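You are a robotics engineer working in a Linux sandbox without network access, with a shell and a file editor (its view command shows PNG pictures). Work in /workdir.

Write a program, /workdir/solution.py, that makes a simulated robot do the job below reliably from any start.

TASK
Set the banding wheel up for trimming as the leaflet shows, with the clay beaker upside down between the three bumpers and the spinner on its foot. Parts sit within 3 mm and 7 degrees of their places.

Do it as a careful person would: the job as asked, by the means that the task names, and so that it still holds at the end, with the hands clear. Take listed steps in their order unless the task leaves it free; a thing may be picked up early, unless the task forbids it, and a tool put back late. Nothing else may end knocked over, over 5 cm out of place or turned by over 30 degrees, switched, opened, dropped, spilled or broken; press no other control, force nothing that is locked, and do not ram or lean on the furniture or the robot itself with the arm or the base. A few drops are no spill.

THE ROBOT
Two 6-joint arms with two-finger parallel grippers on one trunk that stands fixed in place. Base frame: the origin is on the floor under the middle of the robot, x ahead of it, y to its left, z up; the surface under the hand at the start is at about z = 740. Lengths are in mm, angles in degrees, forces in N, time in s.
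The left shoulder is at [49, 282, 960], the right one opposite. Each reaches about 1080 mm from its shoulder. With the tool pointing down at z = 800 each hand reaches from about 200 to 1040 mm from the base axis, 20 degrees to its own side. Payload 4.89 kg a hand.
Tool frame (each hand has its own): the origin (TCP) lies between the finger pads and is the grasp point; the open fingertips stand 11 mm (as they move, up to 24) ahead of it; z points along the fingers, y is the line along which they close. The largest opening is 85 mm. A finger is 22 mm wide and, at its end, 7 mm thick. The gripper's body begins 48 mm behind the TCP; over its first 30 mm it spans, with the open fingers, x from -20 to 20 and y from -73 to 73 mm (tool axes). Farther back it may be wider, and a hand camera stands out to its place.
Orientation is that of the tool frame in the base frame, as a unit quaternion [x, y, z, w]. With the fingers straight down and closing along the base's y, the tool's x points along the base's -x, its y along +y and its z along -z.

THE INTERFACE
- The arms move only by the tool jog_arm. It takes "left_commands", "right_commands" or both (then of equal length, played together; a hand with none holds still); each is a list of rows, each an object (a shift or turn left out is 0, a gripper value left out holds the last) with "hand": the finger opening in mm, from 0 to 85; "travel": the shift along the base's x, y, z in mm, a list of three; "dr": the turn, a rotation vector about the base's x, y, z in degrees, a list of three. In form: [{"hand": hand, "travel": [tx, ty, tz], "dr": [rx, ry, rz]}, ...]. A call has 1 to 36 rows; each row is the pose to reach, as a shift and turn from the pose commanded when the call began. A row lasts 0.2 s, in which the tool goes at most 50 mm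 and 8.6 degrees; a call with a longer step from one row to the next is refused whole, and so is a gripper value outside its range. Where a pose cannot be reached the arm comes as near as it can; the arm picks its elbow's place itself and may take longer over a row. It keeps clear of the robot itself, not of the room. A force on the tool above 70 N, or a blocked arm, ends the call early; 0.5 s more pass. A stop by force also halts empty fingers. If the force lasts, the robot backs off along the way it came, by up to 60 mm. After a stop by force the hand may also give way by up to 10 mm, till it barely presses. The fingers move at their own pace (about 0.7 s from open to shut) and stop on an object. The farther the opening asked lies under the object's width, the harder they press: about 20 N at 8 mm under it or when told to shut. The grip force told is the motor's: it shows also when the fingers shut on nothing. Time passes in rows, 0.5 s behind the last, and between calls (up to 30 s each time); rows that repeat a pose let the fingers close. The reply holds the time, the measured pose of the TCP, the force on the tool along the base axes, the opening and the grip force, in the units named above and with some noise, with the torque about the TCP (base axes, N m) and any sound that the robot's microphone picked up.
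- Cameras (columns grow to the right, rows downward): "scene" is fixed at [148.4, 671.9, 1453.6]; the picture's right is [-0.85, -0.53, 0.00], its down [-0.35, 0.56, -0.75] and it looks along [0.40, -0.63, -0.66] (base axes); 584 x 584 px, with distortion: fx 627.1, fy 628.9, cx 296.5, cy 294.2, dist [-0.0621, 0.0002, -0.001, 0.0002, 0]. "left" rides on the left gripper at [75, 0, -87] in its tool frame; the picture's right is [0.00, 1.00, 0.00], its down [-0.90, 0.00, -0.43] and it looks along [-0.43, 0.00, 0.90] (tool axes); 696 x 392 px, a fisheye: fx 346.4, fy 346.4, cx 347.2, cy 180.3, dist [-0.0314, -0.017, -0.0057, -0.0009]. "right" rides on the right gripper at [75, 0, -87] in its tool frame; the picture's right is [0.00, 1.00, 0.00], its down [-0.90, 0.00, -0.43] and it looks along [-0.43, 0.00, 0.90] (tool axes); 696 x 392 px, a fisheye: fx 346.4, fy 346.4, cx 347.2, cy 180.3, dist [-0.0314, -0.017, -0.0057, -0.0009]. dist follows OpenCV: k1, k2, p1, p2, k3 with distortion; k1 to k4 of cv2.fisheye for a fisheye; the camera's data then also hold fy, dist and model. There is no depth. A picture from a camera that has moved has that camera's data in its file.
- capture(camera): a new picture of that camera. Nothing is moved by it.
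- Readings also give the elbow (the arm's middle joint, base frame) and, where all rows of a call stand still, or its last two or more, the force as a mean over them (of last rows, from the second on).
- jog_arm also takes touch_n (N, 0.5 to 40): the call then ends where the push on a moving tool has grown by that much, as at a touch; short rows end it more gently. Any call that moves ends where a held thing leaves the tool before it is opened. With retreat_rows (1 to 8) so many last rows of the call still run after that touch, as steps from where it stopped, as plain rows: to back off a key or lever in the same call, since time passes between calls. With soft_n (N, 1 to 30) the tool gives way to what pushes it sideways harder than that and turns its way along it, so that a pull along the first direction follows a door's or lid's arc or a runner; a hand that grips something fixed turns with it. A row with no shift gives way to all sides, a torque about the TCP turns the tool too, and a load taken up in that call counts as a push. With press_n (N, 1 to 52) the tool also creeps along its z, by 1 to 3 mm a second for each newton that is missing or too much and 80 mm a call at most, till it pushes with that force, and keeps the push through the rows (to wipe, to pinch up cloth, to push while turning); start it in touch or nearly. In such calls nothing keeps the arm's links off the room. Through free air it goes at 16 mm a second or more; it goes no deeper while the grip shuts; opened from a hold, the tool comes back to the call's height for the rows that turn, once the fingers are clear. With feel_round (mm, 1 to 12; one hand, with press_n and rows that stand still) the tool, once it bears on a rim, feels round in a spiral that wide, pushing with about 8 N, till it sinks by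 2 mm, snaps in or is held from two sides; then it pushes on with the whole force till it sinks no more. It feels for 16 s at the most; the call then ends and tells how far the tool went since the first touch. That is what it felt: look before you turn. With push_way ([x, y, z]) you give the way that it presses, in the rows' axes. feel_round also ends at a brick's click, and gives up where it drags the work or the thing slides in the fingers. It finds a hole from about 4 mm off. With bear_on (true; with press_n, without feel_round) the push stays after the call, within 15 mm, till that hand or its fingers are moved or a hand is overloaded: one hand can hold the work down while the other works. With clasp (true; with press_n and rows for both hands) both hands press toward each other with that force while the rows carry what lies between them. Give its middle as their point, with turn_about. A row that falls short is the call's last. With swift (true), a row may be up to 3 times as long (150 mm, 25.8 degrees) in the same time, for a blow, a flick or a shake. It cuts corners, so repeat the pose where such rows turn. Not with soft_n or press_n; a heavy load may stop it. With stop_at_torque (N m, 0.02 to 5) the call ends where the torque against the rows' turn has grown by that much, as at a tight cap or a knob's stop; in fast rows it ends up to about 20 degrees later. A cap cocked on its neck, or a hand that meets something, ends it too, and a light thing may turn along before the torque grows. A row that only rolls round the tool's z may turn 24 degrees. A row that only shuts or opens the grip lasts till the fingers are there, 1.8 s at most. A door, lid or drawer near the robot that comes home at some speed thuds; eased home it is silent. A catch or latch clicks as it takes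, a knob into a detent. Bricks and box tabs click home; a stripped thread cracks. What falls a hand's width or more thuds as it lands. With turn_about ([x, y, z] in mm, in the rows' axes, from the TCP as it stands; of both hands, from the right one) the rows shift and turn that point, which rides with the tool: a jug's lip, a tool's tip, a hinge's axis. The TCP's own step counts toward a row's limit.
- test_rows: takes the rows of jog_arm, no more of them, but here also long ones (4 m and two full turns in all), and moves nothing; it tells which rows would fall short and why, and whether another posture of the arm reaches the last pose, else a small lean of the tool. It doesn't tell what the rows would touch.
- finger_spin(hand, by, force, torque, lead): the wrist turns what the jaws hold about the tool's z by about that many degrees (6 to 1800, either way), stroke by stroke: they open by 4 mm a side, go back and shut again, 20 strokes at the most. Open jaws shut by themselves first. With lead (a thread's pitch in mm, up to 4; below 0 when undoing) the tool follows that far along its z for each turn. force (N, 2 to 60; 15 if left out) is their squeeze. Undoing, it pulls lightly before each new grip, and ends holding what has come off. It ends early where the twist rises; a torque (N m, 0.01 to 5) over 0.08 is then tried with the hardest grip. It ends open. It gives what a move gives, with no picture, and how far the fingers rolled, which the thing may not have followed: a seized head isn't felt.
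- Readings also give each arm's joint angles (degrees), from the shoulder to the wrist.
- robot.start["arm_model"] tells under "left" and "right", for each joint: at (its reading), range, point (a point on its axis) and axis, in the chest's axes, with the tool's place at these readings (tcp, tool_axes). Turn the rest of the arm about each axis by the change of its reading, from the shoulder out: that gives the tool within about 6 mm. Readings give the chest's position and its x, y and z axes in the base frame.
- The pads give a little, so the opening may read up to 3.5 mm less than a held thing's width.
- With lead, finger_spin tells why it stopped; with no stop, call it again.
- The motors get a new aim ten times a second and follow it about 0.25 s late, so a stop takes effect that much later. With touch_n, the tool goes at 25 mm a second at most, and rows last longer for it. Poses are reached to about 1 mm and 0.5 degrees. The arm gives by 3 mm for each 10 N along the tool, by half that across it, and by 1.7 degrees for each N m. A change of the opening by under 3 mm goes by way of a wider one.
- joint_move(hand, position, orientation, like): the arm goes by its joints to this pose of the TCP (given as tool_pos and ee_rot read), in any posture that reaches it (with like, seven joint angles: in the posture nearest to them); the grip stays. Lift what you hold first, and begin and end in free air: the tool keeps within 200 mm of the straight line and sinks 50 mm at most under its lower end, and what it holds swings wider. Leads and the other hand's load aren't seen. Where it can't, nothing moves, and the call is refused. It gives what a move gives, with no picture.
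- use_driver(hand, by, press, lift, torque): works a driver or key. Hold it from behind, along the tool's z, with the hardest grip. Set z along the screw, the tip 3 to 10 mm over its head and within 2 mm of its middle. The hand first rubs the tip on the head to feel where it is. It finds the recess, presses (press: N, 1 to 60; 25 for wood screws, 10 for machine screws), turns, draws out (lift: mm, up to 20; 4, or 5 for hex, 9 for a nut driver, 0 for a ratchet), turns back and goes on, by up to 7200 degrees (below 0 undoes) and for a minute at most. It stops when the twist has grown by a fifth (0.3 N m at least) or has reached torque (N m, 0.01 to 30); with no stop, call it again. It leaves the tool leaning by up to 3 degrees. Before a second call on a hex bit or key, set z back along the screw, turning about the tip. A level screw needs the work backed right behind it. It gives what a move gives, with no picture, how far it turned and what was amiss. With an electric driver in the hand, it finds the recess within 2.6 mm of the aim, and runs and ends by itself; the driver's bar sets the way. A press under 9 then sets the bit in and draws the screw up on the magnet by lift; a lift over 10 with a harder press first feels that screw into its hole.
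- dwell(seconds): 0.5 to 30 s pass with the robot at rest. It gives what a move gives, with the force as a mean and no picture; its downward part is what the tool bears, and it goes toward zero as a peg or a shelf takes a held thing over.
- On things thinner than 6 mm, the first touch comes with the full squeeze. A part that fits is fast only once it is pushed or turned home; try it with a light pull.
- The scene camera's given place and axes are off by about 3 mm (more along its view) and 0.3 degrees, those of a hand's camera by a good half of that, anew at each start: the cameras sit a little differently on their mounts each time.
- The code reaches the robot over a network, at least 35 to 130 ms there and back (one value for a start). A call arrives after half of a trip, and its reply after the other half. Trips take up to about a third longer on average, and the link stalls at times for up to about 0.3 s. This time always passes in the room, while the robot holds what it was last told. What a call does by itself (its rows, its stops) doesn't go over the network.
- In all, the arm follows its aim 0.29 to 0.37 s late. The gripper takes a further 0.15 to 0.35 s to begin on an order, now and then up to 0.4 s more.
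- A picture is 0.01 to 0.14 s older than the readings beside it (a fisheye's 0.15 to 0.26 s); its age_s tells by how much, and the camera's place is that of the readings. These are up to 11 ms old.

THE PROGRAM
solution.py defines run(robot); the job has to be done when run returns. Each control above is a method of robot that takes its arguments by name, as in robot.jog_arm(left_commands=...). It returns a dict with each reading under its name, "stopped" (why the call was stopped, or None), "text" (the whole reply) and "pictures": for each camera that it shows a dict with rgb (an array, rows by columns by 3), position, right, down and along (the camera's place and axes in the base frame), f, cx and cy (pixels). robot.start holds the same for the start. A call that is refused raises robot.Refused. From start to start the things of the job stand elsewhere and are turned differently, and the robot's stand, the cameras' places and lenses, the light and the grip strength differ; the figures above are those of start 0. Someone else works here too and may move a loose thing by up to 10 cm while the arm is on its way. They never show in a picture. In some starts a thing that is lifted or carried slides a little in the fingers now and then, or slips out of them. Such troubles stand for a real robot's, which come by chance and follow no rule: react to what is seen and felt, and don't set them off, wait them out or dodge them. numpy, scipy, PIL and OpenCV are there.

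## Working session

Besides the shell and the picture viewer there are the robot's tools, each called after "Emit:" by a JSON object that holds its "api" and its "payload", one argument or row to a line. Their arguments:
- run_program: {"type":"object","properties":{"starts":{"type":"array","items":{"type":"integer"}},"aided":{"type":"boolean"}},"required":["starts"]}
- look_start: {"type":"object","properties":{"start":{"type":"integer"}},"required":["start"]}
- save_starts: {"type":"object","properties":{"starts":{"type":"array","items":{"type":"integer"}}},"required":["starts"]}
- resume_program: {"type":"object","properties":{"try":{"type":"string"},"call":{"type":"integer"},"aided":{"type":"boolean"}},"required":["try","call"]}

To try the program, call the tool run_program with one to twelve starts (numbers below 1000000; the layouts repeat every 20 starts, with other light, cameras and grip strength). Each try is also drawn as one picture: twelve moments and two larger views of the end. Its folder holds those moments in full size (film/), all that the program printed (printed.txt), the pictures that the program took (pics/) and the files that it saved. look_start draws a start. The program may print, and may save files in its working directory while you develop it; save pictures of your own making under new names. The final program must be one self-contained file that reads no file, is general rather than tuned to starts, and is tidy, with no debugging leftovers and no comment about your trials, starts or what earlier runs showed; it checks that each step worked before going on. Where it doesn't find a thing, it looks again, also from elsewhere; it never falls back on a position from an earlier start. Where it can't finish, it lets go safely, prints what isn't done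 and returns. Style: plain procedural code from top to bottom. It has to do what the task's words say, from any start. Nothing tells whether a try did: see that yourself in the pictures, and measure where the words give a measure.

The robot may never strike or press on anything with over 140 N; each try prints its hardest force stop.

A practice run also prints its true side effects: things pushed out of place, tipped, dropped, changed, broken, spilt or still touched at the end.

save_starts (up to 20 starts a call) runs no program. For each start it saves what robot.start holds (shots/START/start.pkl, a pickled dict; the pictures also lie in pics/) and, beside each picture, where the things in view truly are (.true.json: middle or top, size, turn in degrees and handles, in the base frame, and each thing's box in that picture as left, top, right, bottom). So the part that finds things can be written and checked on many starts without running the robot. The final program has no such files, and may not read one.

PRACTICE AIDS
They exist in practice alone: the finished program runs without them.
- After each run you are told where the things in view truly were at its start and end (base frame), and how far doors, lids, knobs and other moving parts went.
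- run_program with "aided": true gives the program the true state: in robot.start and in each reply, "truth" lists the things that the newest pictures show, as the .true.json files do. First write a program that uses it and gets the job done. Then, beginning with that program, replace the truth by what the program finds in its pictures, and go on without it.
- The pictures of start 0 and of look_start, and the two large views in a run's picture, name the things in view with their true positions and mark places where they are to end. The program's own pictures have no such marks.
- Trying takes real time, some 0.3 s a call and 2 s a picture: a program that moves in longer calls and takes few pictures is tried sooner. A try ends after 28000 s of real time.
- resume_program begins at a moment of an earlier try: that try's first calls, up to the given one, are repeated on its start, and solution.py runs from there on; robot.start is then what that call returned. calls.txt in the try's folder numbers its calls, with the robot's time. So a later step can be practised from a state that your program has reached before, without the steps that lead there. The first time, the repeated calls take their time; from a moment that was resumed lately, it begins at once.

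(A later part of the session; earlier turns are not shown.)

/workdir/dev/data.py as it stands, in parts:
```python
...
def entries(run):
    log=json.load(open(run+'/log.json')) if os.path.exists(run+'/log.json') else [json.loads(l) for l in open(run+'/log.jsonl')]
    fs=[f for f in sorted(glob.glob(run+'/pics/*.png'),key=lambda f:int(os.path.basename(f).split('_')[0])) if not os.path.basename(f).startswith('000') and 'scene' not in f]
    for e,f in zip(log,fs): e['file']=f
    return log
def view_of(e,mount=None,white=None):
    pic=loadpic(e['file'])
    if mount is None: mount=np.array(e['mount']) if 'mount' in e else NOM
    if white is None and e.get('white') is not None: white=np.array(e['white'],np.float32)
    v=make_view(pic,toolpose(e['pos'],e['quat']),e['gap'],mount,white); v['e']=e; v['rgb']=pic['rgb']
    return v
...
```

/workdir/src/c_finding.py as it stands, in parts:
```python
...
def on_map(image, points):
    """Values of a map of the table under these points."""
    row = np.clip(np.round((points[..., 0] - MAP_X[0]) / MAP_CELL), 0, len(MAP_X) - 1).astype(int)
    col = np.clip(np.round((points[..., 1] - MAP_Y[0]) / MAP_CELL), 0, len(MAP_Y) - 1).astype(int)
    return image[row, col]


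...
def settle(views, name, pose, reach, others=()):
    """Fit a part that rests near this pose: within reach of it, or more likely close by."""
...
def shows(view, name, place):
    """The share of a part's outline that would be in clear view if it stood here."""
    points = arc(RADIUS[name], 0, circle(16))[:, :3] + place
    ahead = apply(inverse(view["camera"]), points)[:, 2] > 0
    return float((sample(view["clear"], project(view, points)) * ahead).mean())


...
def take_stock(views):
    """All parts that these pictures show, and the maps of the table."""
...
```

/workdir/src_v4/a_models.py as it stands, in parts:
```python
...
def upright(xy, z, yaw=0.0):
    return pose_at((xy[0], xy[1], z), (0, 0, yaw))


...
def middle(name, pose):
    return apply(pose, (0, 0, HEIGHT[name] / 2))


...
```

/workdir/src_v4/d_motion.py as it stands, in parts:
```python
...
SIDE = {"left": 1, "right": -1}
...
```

View /tmp/a.png

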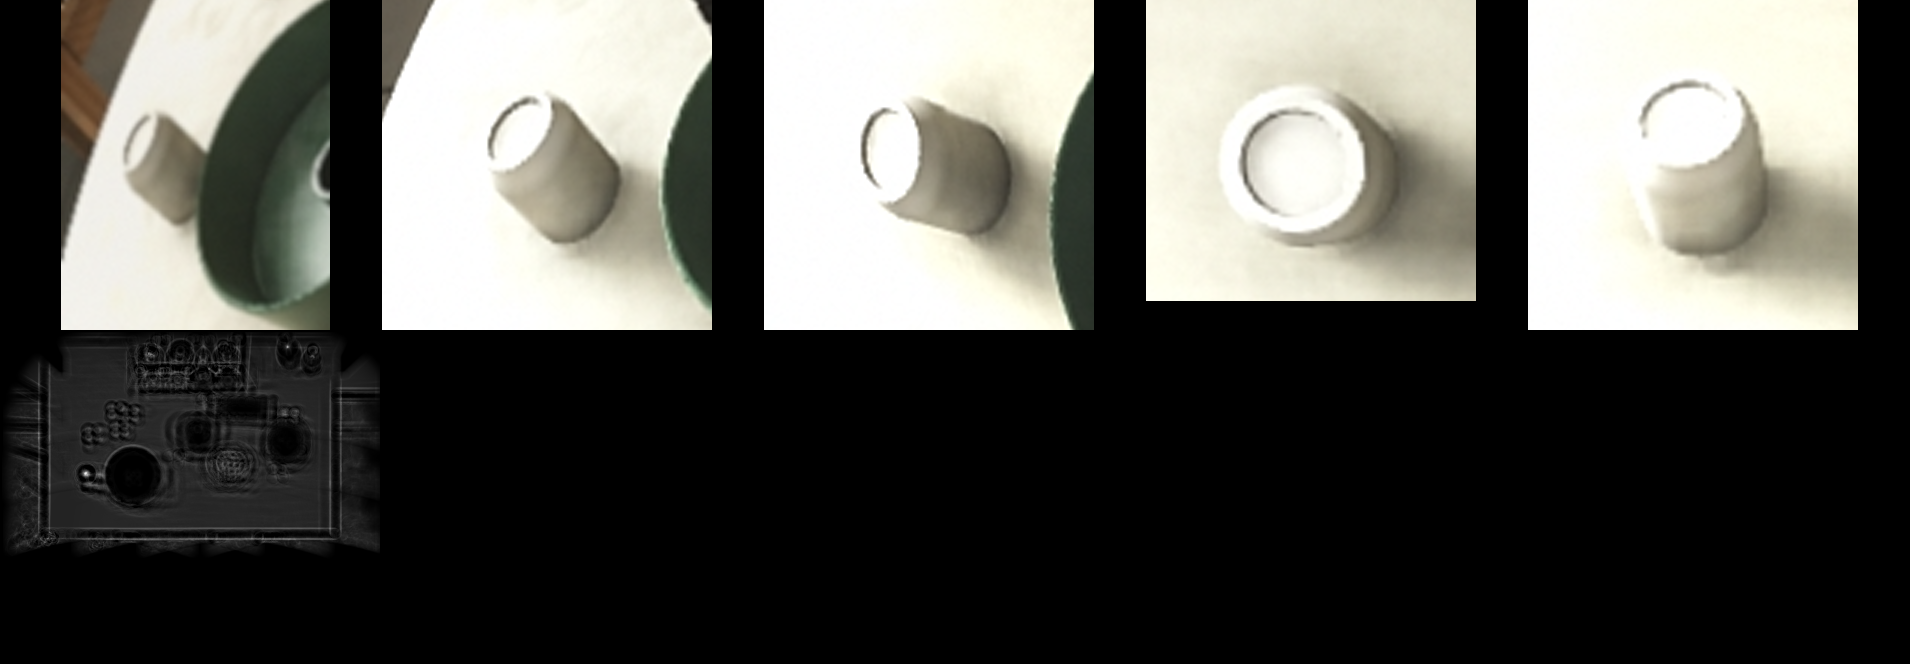

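```bash
cd /workdir/dev; cat > t.py <<'E'
from data import *
for r in ('027_start139','030_start139'):
    L=entries('/workdir/runs/'+r)
    for h in SIDE:
        m=np.array([e for e in L if e['hand']==h and 'mount' in e][0]['mount']); print(r,h,m[:3,3],Rotation.from_matrix(m[:3,:3]).as_rotvec(degrees=True))
L=entries('/workdir/runs/030_start139'); M={h:np.array([e for e in L if e['hand']==h and 'mount' in e][0]['mount']) for h in SIDE}
V=[view_of(e,M[e['hand']]) for e in L[:12]]
parts,maps=take_stock(V); print('from tall at real beaker',on_map(maps['from tall'],np.array([535.,419])),'at phantom',on_map(maps['from tall'],np.array([259.,-388])))
p=upright((535,419),740)
W=sorted([v for v in V if shows(v,'beaker',middle('beaker',p))>0.4],key=lambda v:np.linalg.norm(v['camera'][:3,3]-middle('beaker',p)))
for v in W:
    q,s=settle([v],'beaker',p,2); print(v['e']['hand'],q[:3,3],round(s,2))
print(settle(W[:4],'beaker',p,2))
E
python3 t.py
```

```text
027_start139 left [ 74.38   0.39 -84.64] [-20.01 -19.95  88.41]
027_start139 right [ 75.01   1.13 -86.53] [-20.08 -19.89  88.4 ]
030_start139 left [ 74.57   0.53 -85.21] [-19.92 -19.94  88.45]
030_start139 right [ 74.99   1.17 -86.58] [-20.06 -19.89  88.43]
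from tall at real beaker 14.142135623730951 at phantom 58.855755878248644
left [533.62 418.64 740.  ] 0.74
left [535.97 417.47 740.  ] 0.58
left [534.91 418.37 740.  ] 0.65
left [534.92 418.44 740.  ] 0.69
right [534.61 419.62 740.  ] 0.79
(array([[  1.  ,   0.  ,   0.  , 534.42],
       [  0.  ,   1.  ,   0.  , 418.32],
       [  0.  ,   0.  ,   1.  , 740.  ],
       [  0.  ,   0.  ,   0.  ,   1.  ]]), 0.5674774050712585)
```

```bash
cd /workdir && wc -l src/*.py && cat src/c_finding.py
```

```text
  175 src/a_models.py
  292 src/b_vision.py
  285 src/c_finding.py
  220 src/d_motion.py
  233 src/e_looking.py
  420 src/f_handling.py
 1625 total
# ---------------------------------------------------------------- finding the parts

COUNT = {"stand": 1, "pan": 1, "head": 1, "bat": 1, "beaker": 1, "spinner": 1, "bumper": 3,
         "pin": 3, "post": 3, "bearing": 1}
# The ring (radius, height) by which a part is known from above.
RIM = {"stand": (65, 10), "pan": (99, 56.6), "bearing": (16, 12), "head": (75, 32), "bat": (78, 10),
       "bumper": (14, 15), "beaker": (22.5, 66), "spinner": (15.5, 14)}
LIKELY, FOUND, SURE = 0.3, 0.42, 0.62
FLOORS = {"pan": 3, "head": 32, "bat": 10}
# The tilts at which a part may come to rest: first the usual ones, then those after a fall.
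TILTS = {"stand": [(0,)], "pan": [(0,), (6, 14)], "head": [(0,), (6, 14)], "bat": [(0,), (6, 14)],
         "pin": [(0,), (90, 180), (60, 120)], "post": [(0,), (90, 180), (70, 110)], "beaker": [(0,), (90,)],
         "bearing": [(0,), (25, 50, 90)], "bumper": [(0,), (25, 50, 90)], "spinner": [(0,), (25, 50, 90)]}
PEG = 9
BOARD_TOP = TABLE + HEIGHT["board"]
BOARD_SIZE, LEAFLET_SIZE = (200, 80), (430, 200)
BAT_REST = TABLE + 18
# Nearer to the robot than this, the hands cannot work.
NEAREST = 245
MAP_CELL = 2.0
MAP_X, MAP_Y = np.arange(180, 1100, MAP_CELL), np.arange(-760, 760, MAP_CELL)


def table_grid(z):
    return np.stack(np.broadcast_arrays(MAP_X[:, None], MAP_Y, float(z)), -1)


def on_map(image, points):
    """Values of a map of the table under these points."""
    row = np.clip(np.round((points[..., 0] - MAP_X[0]) / MAP_CELL), 0, len(MAP_X) - 1).astype(int)
    col = np.clip(np.round((points[..., 1] - MAP_Y[0]) / MAP_CELL), 0, len(MAP_Y) - 1).astype(int)
    return image[row, col]


def laid_flat(view, z):
    """The picture laid on the level plane at z: (window of the map, light, how well it is seen)."""
    eye = view["camera"][:3, 3]
    reach = 1.2 * (eye[2] - z)
    window = np.ix_(np.abs(MAP_X - eye[0]) < reach, np.abs(MAP_Y - eye[1]) < reach)
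    points = table_grid(z)[window]
    uv = project(view, points)
    steepness = (eye[2] - z) / np.linalg.norm(points - eye, axis=-1)
    weight = (sample(view["clear"], uv) > 0.99) * np.clip((steepness - 0.64) / 0.16, 0, 1)
    return window, sample(view["light"], uv), weight.astype(np.float32)


def edge_field(light):
    """Strength (0 to 1) and doubled direction of the edges in a picture, as complex numbers."""
    tone = light ** 0.3
    field = ((cv2.Sobel(tone, cv2.CV_32F, 1, 0) + 1j * cv2.Sobel(tone, cv2.CV_32F, 0, 1)) ** 2).sum(-1)
    return field / (np.abs(field) + 0.12)


def ring_kernel(inner, outer):
    """A soft ring on the map that sums to 1, and the doubled direction from its middle."""
    cells = np.arange(-int(outer / MAP_CELL) - 1, int(outer / MAP_CELL) + 2)
    offset = cells + 1j * cells[:, None]
    radius = MAP_CELL * np.abs(offset)
    ring = np.clip(1 - np.abs(radius - np.clip(radius, inner, outer)) / MAP_CELL, 0, 1)
    return ring / ring.sum(), np.exp(2j * np.angle(offset))


def spread_over(image, kernel):
    return cv2.filter2D(image.astype(np.float32), -1, kernel.astype(np.float32), borderType=cv2.BORDER_CONSTANT)


def hint_map(views, name, z):
    """How much each place looks like the part in all pictures, with its rim or its body at height z."""
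    colour, shape, patch, lone, weights = np.zeros((5, len(MAP_X), len(MAP_Y)), np.float32)
    for view in views:
        window, light, weight = laid_flat(view, z)
        like = likeness(light, name) * weight
        if name in SLENDER:
            core, around = ring_kernel(0, 3)[0], ring_kernel(14, 18)[0]
            shape[window] += spread_over(weight - like, around)
            weights[window] += spread_over(weight, core)
        else:
            radius = RIM[name][0]
            core, (rim, direction) = ring_kernel(0.6 * radius, 0.8 * radius)[0], ring_kernel(radius, radius)
            field = edge_field(light)
            for component in (np.real, np.imag):
                shape[window] += spread_over(component(field) * weight, rim * component(direction))
            weights[window] += spread_over(weight, rim)
            if name in SQUAT:
                # One that leans shows no ring, only a lone patch of edges in its colour.
                inside, around, busy = ring_kernel(0, 13)[0], ring_kernel(26, 34)[0], np.abs(field)
                patch[window] += spread_over(busy * like, inside)
                lone[window] += spread_over(busy * weight, inside) - spread_over(busy * weight, around)
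        colour[window] += spread_over(like, core)
    weights += 0.2
    return (colour * (0.1 * weights + shape) + 1.5 * patch * lone) / weights ** 2


def near(mask, distance):
    """The cells of the map within this distance of the marked ones."""
    return MAP_CELL * ndimage.distance_transform_edt(~mask) <= distance if mask.any() else mask


def disc(centre, radius):
    return np.hypot(MAP_X[:, None] - centre[0], MAP_Y - centre[1]) < radius


def wide_parts(mask, radius):
    """What is left of a map where a disc of this radius fits in."""
    return near(~near(~mask, radius), radius)


def outside_rectangle(x, y, angle, size):
    along, across = heading(angle), heading(angle + 90)
    return np.maximum(np.abs(x * along[0] + y * along[1]) - size[0] / 2,
                      np.abs(x * across[0] + y * across[1]) - size[1] / 2)


def best_rectangle(evidence, size):
    """The rectangle of this size in front of the robot that stands out most on a map, along its near half."""
    half = int(np.hypot(*size) / 2 / MAP_CELL) + 10
    cells = MAP_CELL * np.arange(-half, half + 1)
    in_front = (MAP_X[:, None] > 300) & (np.abs(MAP_Y) < 500)
    tried = []
    for angle in range(0, 180, 2):
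        outside = outside_rectangle(cells[:, None], cells, angle, size)
        border = (np.abs(outside) < 14) * (cells[:, None] < 0) * -np.sign(outside)
        scores = spread_over(evidence, border + 0.06 * (outside < 0)) * in_front
        tried.append((scores.max(), angle, *np.unravel_index(scores.argmax(), scores.shape)))
    _, angle, row, col = max(tried)
    return outside_rectangle(MAP_X[:, None] - MAP_X[row], MAP_Y - MAP_Y[col], angle, size) < 0


def map_table(views, large):
    """Maps of the bare table, of the parts board and of the leaflet, given the large parts."""
    bare, busy, seen, wood, seen_high = np.zeros((5, len(MAP_X), len(MAP_Y)), np.float32)
    for view in views:
        window, light, weight = laid_flat(view, TABLE)
        plain = (likeness(light, "table") > 0.5) & (np.abs(edge_field(light)) < 0.3)
        plain = ndimage.binary_opening(plain, np.ones((7, 7)))
        bare[window] += weight * plain
        busy[window] += weight * ~plain
        seen[window] += weight
        window, light, weight = laid_flat(view, BOARD_TOP)
        wood[window] += weight * likeness(light, "wood")
        seen_high[window] += weight
    covered = ~free_of(large)
    board = best_rectangle(wood / (seen_high + 0.02) * ~covered, BOARD_SIZE)
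    leaflet = best_rectangle(busy / (seen + 0.02) * ~covered * ~board, LEAFLET_SIZE)
    bare = (bare > 0) & ~leaflet
    labels, _ = ndimage.label(wide_parts(bare, 11))
    floor = bare & near(labels == 1 + np.bincount(labels.ravel())[1:].argmax(), 8)
    return {"bare": floor, "board": board, "leaflet": leaflet}


def tall_things(maps, parts, radius):
    """The leaflet, and all else of at least this radius that is neither table nor board nor one of these parts."""
    known = maps["bare"] | maps["leaflet"] | near(maps["board"], 14) | ~free_of(parts, 31)
    return maps["leaflet"] | wide_parts(~known, radius)


def resting_poses(name, level, tilt):
    """The ways in which a part may rest on a surface at this tilt, with its waist over the origin."""
    poses = [pose_at((0, 0, 0), tilt * heading(angle)) for angle in np.arange(0, 360, 22.5 if tilt % 180 else 360)]
    poses = [shifted(pose, (0, 0, level - lowest(name, pose)) - waist(name, pose) * (1, 1, 0)) for pose in poses]
    if name in SLENDER and level == BOARD_TOP and tilt == 0:
        poses.append(shifted(poses[0], -PEG * UP))
    return poses


def end_for_end(name, pose):
    """A lying part turned half round on the spot."""
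    return pose_at(waist(name, pose), (0, 0, 180)) @ shifted(pose, -waist(name, pose))


def lowest(name, pose):
    """Height of a part's lowest point."""
    outline = np.array(PROFILE[name])
    return pose[2, 3] + (outline[:, 1] * pose[2, 2] - outline[:, 0] * np.hypot(pose[0, 2], pose[1, 2])).min()


def board_round(name, pose):
    """The piece of the parts board that hides the peg of a part standing in it."""
    sunk = name in SLENDER and tilt_of(pose) < 10 and abs(pose[2, 3] + PEG - BOARD_TOP) < 2
    return [("board", upright(pose[:3, 3], TABLE))] if sunk else []


def settle(views, name, pose, reach, others=()):
    """Fit a part that rests near this pose: within reach of it, or more likely close by."""
    others = [*others, *board_round(name, pose)]
    lean = 8 if abs(wrap(tilt_of(pose), 90)) > 1 else 0
    spin = 8 if name in HOLES or 1 < tilt_of(pose) < 179 else 0
    starts = peaks_of(views, name, slid(pose, 2, 0.5), others, 1)
    if reach > 2:
        starts += peaks_of(views, name, slid(pose, reach, max(0.5, reach / 10)), others, 1 + reach // 4)
    fits = []
    for start, _ in starts:
        if name in HOLES:
            start = best_of(views, name, spun(start, np.arange(-60, 60, 1.5)), others)[0]
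        fits.append(fit_pose(views, name, start, (3, 3, lean * RADIUS[name] / 300, lean, lean, spin), others))
    return max(fits, key=lambda fit: fit[1] + 0.15 * (fit is fits[0]))


def shows(view, name, place):
    """The share of a part's outline that would be in clear view if it stood here."""
    points = arc(RADIUS[name], 0, circle(16))[:, :3] + place
    ahead = apply(inverse(view["camera"]), points)[:, 2] > 0
    return float((sample(view["clear"], project(view, points)) * ahead).mean())


def locate(views, name, place, levels, others=()):
    """The pose in which the part best explains the pictures near this place, and how well it does."""
    views = [view for view in views if shows(view, name, place) > 0.4]
    views = sorted(views, key=lambda view: np.linalg.norm(view["camera"][:3, 3] - place))[:4]
    best, best_score = None, 0.0
    for rank, tilts in enumerate(TILTS[name] if views else []):
        poses = [shifted(pose, place * (1, 1, 0)) for level in levels for tilt in tilts
                 for pose in resting_poses(name, level, tilt)]
        reach = 12 if RADIUS[name] > 20 else 8
        tried = [peak for pose in poses for peak in
                 peaks_of(views, name, slid(pose, reach, 2), [*others, *board_round(name, pose)], 1 if rank else 3)]
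        poses = [pose for pose, _ in sorted(tried, key=lambda entry: -entry[1])[:4]]
        poses += [end_for_end(name, pose) for pose in poses if name in SLENDER and abs(pose[2, 2]) < 0.1]
        for pose in poses:
            pose, score = settle(views, name, pose, 2, others)
            if score - 0.05 * rank > best_score and not (rank and tilt_of(pose) < 3):
                best, best_score = pose, score - 0.05 * rank
        if best_score > 0.8:
            break
    return best, best_score


def usual_levels(name):
    if name == "bat":
        return [BAT_REST, TABLE]
    return [TABLE, BOARD_TOP] if name in SLENDER + SQUAT else [TABLE]


def find_parts(views, name, wanted, levels, allowed, others=()):
    """Up to so many poses of this kind of part in the allowed area of the map, the surest first."""
    if not allowed.any():
        return []
    rises = (7, 18) if name in SLENDER else (RIM[name][1],)
    heights = sorted({level + rise for level in levels for rise in rises})
    maps = np.array([hint_map(views, name, z) for z in heights])
    hints = maps.max(0) * allowed * (MAP_X[:, None] > NEAREST)
    found = []
    for _ in range(wanted + 10):
        row, col = np.unravel_index(hints.argmax(), hints.shape)
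        if hints[row, col] < 0.01 or sum(score > SURE for _, score in found) >= wanted:
            break
        place = np.array([MAP_X[row], MAP_Y[col], heights[maps[:, row, col].argmax()]])
        hints[disc(place, max(14, RADIUS[name]))] = 0
        pose, score = locate(views, name, place, levels, others)
        if score > LIKELY and on_map(allowed, middle(name, pose)) and all(
                depth_in(other, apply(inverse(other_pose), waist(name, pose))) < 0 for other, other_pose in others):
            found = sorted([*found, (pose, score)], key=lambda entry: -entry[1])
            found = [entry for i, entry in enumerate(found) if all(
                flat_distance(middle(name, entry[0]), middle(name, better)) > 15 for better, _ in found[:i])]
    return found


def free_of(parts, margin=5):
    """The area of the map that lies this far clear of these parts."""
    area = np.ones((len(MAP_X), len(MAP_Y)), bool)
    for part in parts:
        area &= ~disc(middle(part["name"], part["pose"]), RADIUS[part["name"]] + margin)
    return area


def take_stock(views):
    """All parts that these pictures show, and the maps of the table."""
    parts, maps, allowed = [], None, True
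    for name, wanted in COUNT.items():
        if maps is None and name in SQUAT + SLENDER:
            maps = map_table(views, parts)
            allowed = ~near(tall_things(maps, parts, 40), 12) & near(~maps["bare"], 4)
        area = allowed & free_of(parts, 5 if name in SLENDER else 10)
        for pose, score in find_parts(views, name, wanted, usual_levels(name), area)[:wanted]:
            parts.append({"name": name, "pose": pose, "score": score})
    maps["tall"] = tall_things(maps, [part for part in parts if part["score"] > FOUND], 24)
    for key in ("board", "tall"):
        outside, inside = ndimage.distance_transform_edt(~maps[key]), ndimage.distance_transform_edt(maps[key])
        maps["from " + key] = MAP_CELL * (outside - inside)
    # The table goes on under all parts but the bat, which has a rest.  Only amid the parts is it sure not to end.
    taken = ~free_of(parts) | maps["board"]
    fixed = ~free_of([part for part in parts if part["name"] == "bat"]) | maps["board"] | maps["tall"]
    maps["bare"] = ~wide_parts(~(maps["bare"] | near(taken, 25)), 8) & ~fixed
    maps["amid"] = ~near(~np.outer(*[ndimage.binary_fill_holes(taken.any(axis)) for axis in (1, 0)]), 25)
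    return parts, maps
```

```bash
cd /workdir && cat src/e_looking.py
```

```text
# ---------------------------------------------------------------- keeping track of the parts

# Parts that are out of sight once another is on.
COVERS = {"bearing": "head", "head": "bat", "pin": "bat", "post": "bumper"}
# Two grids from which the whole table shows: (distances to the hand's own side, distances ahead).
SWEEPS = [((135, 400), (380, 590, 790)), ((50, 280), (330, 520, 740))]


def but(job, part):
    """The other parts, as far as their places are known."""
    return [other for other in job["parts"] if other is not part and other["score"] > 0]


def stage(part):
    return STAGES.index(part["name"])


def wheel(job):
    """The parts that are in their seats, from the stand up."""
    return sorted((part for part in job["parts"] if part["done"]), key=stage)


def loose(job):
    """The parts that are not in their seats, in the order of the leaflet."""
    return sorted((part for part in job["parts"] if not part["done"]), key=stage)


def mounted(job, name):
    return [part for part in wheel(job) if part["name"] == name]


def free_seats(job, name):
    """The poses that a part of this kind may take on the wheel."""
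    seats = []
    for base in mounted(job, SEATS[name][0]):
        for foot in apply(base["pose"], seats_on_base(name)):
            if all(flat_distance(foot, other["pose"][:3, 3]) > 20 for other in mounted(job, name)):
                yaws = THIRDS if name == "bat" else range(0, 360, 15)
                seats += [upright(foot, foot[2], yaw_of(base["pose"]) + yaw) for yaw in yaws]
    return seats


def in_seat(job, part):
    """Whether a part's pose is that of a seat on the wheel."""
    name = part["name"]
    feet = apply(mounted(job, SEATS[name][0])[0]["pose"], seats_on_base(name))
    return min(flat_distance(foot, part["pose"][:3, 3]) for foot in feet) < 2.5


def is_covered(job, part):
    return any(flat_distance(cover["pose"][:3, 3], part["pose"][:3, 3]) < RADIUS[cover["name"]]
               for cover in mounted(job, COVERS.get(part["name"])))


def screens(job, part):
    """The parts near this one that may hide some of it."""
    centre = middle(part["name"], part["pose"])
    return [(other["name"], other["pose"]) for other in but(job, part)
            if flat_distance(centre, other["pose"][:3, 3]) < RADIUS[part["name"]] + RADIUS[other["name"]] + 50]


def sweep(job, number):
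    """Pictures of the whole table, from a grid of places; the first sweep also calibrates the cameras."""
    (columns, rows), views = SWEEPS[number], []
    for hand in sorted(SIDE, key=lambda hand: hand != job["hand"]):
        shots = []
        for y, xs in zip(columns, (rows, rows[::-1])):
            for x in xs:
                goal = tool_at((x, y * SIDE[hand] - 45, LOOKOUT), 25 * np.sin(job["setbacks"]))
                if job["maps"]:
                    travel(job, hand, goal, WIDE_OPEN)
                else:
                    move(job, hand, [goal], WIDE_OPEN, step=48)
                shots.append(snapshot(job, hand))
        move(job, hand, [tool_at((430, 520 * SIDE[hand], LOOKOUT))], step=48, rest=0)
        job["hand"] = None
        if hand not in job["white"]:
            calibrate(job, hand, shots)
        views += [make_view(*shot, job["mount"][hand]) for shot in shots]
    return views


def calibrate(job, hand, shots):
    """Find how a hand's camera sits on its mount, and how it sees the table's colour."""
    picture, tool, _ = shots[0]
    camera = np.eye(4)
    camera[:3] = np.array([picture[key] for key in ("right", "down", "along", "position")]).T
    given = inverse(tool) @ camera
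    views = [make_view(*shot, given) for shot in shots]
    fitted, share = fit_mount(views, given)
    job["mount"][hand] = fitted if share > 0.5 else given
    job["white"][hand] = np.median([view["white"] for view in views], 0)


def survey(job):
    """Find the parts and map the table, with a second sweep from other places if some are missing."""
    move(job, "left", [tool_at((430, 520, LOOKOUT))], WIDE_OPEN, step=48, rest=0)
    job["hand"] = "right"
    views = sweep(job, 0)
    job["parts"], job["maps"] = stock = take_stock(views)
    if len(job["parts"]) < sum(COUNT.values()):
        fresh = sweep(job, 1)
        job["parts"], job["maps"] = max(take_stock(fresh), take_stock(views + fresh), stock, key=lambda stock: len(stock[0]))
    for name, wanted in COUNT.items():
        missing = wanted - sum(part["name"] == name for part in job["parts"])
        job["parts"] += [{"name": name, "pose": upright((600, 0), TABLE), "score": 0.0} for _ in range(missing)]
    for part in job["parts"]:
        part["done"] = part["name"] == "stand"
    for part in but(job, None):
        if part["score"] < SURE or tilt_of(part["pose"]) > 1:
            inspect(job, part)


def hand_for(job, point):
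    return min(SIDE, key=lambda hand: flat_distance(point, SHOULDER[hand]) - 60 * (hand == job["hand"]))


def look_at(job, hand, point, height, yaws):
    """Pictures of a place from this high above it, one for each roll of the wrist."""
    views = []
    for yaw in yaws:
        way = heading(bearing_of(hand, point) + yaw)
        position = point + (75 - 0.33 * height) * way + (height - 87) * UP
        excess = max(0, 1.25 * (stretch(hand, tool_at(position)) + 10 - FULL_STRETCH),
                     min(120, 50 - on_map(job["maps"]["from tall"], position)))
        excess = min(excess, flat_distance(position, SHOULDER[hand]) - 270)
        position = position - excess * heading(bearing_of(hand, point))
        goal = raised(job, hand, tool_at(position, bearing_of(hand, point) + yaw), WIDE_OPEN, job["parts"])
        travel(job, hand, goal, WIDE_OPEN)
        views.append(look(job, hand))
    return views


def note(job, part, pose, score):
    """Take down a part's pose; the whole wheel moves with its pan, and all that turns with the head or the bat."""
    name = part["name"]
    if part["done"] and (name in HOLES or name == "pan" and flat_distance(pose[:3, 3], part["pose"][:3, 3]) > 3):
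        turn = wrap(yaw_of(pose) - yaw_of(part["pose"]), 120) if name in HOLES else 0
        change = pose_at(pose[:3, 3], (0, 0, turn)) @ pose_at(-part["pose"][:3, 3])
        for other in wheel(job)[3 if name in HOLES else 0:]:
            other["pose"] = change @ other["pose"]
    part["pose"], part["score"] = pose, score


def spot(job, part, views, area):
    """Look for a part in an area of these pictures, on the table or on the wheel; returns whether it is there."""
    name, area = part["name"], area & (job["maps"]["from tall"] > 12)
    if part["done"]:
        found = find_parts(views, name, 1, [part["pose"][2, 3]], area)
    else:
        low = [other for other in but(job, part) if name not in BULKY or RADIUS[other["name"]] > 20]
        found = find_parts(views, name, 1, usual_levels(name), area & free_of(low, 5 if name in SLENDER else 10))
        area = area & free_of([other for other in but(job, part) if other["name"] == name], 11)
        floors = [other for other in but(job, part) if other["name"] in FLOORS]
        for floor in [other for other in floors if other["done"]][-1:] + [other for other in floors if not other["done"]]:
            if not any(score > 0.75 for _, score in found):
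                others = [(other["name"], other["pose"]) for other in (wheel(job) if floor["done"] else [floor])]
                level = floor["pose"][2, 3] + FLOORS[floor["name"]]
                found += find_parts(views, name, 1, [level], area & ~free_of([floor]), others)
    found = [entry for entry in found if entry[1] > FOUND]
    if found:
        note(job, part, *max(found, key=lambda entry: entry[1]))
    return bool(found)


def inspect(job, part):
    """Make sure how a part rests, from close by and from two sides; returns whether it is there."""
    centre = middle(part["name"], part["pose"])
    views = look_at(job, hand_for(job, centre), centre, 190 + RADIUS[part["name"]], (-45, 45))
    part["score"] = 0.0
    return spot(job, part, views, disc(centre, 35))


def search(job, part):
    """Find a part anew: round its last place, round the wheel, then on the whole table; returns whether it did."""
    area = free_of([])
    for where in (middle(part["name"], part["pose"]), wheel(job)[0]["pose"][:3, 3], 0, 1):
        if isinstance(where, int):
            views, reach = sweep(job, where), True
        else:
            centre = np.array([*np.clip(where[:2], (300, -550), (900, 550)), TABLE])
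            views, reach = look_at(job, hand_for(job, centre), centre, 340, (-60, 0, 60)), disc(centre, 210)
        for _ in range(2):
            if not spot(job, part, views, area & reach):
                break
            area &= ~disc(middle(part["name"], part["pose"]), 10)
            if inspect(job, part):
                return True
    return False


def confirm(job, part, views, reach):
    """Bring a part's pose up to date from pictures; returns whether it is still about where it was."""
    name, others = part["name"], screens(job, part)
    pose, score = settle(views, name, part["pose"], reach, others)
    unmoved = flat_distance(pose[:3, 3], part["pose"][:3, 3]) < 4
    there = score > (LIKELY if unmoved and name != "post" else FOUND)
    if there and name in SLENDER and score < 0.7:
        # One that stands beside its hole looks much like one that stands in it.
        there = settle(views, name, shifted(pose, PEG * UP), 6, others)[1] < score + 0.2
    if there:
        note(job, part, pose, score)
    return there


def review(job, hand):
    """Look the wheel over: what has left its seat is to be fitted anew, and what was lost may sit in one."""
    built = wheel(job)
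    base = built[:2][-1]
    shown = [part for part in built[2:] if not is_covered(job, part)]
    unseen, top = [base, *shown], 0
    for height, yaws in ((220, (-45, 45)), (180, (-80, 0, 80))):
        views = look_at(job, hand, base["pose"][:3, 3] + 70 * UP, height, yaws)
        results = [(part, confirm(job, part, views, 6 if part is base else 3)) for part in unseen]
        top = max([top] + [stage(part) for part, there in results if there and part["score"] > SURE])
        # A part that carries one which plainly shows is there too.
        unseen = [part for part, there in results if not there and (COUNT[part["name"]] > 1 or stage(part) >= top)]
        if not unseen:
            break
    for part in unseen:
        part["score"] = 0.0
        if part is base:
            return
    for part in [part for part in shown if part["score"] == 0 or not in_seat(job, part)]:
        part["done"] = False
    for part in loose(job):
        if part["score"] == 0 and part["name"] == loose(job)[0]["name"]:
            for seat in {tuple(seat[:3, 3]): seat for seat in free_seats(job, part["name"])}.values():
                seated = dict(part, pose=seat)
                if confirm(job, seated, views, 4) and in_seat(job, seated):
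                    part.update(seated, done=True)
                    break
    job["reviewed"] = True
```

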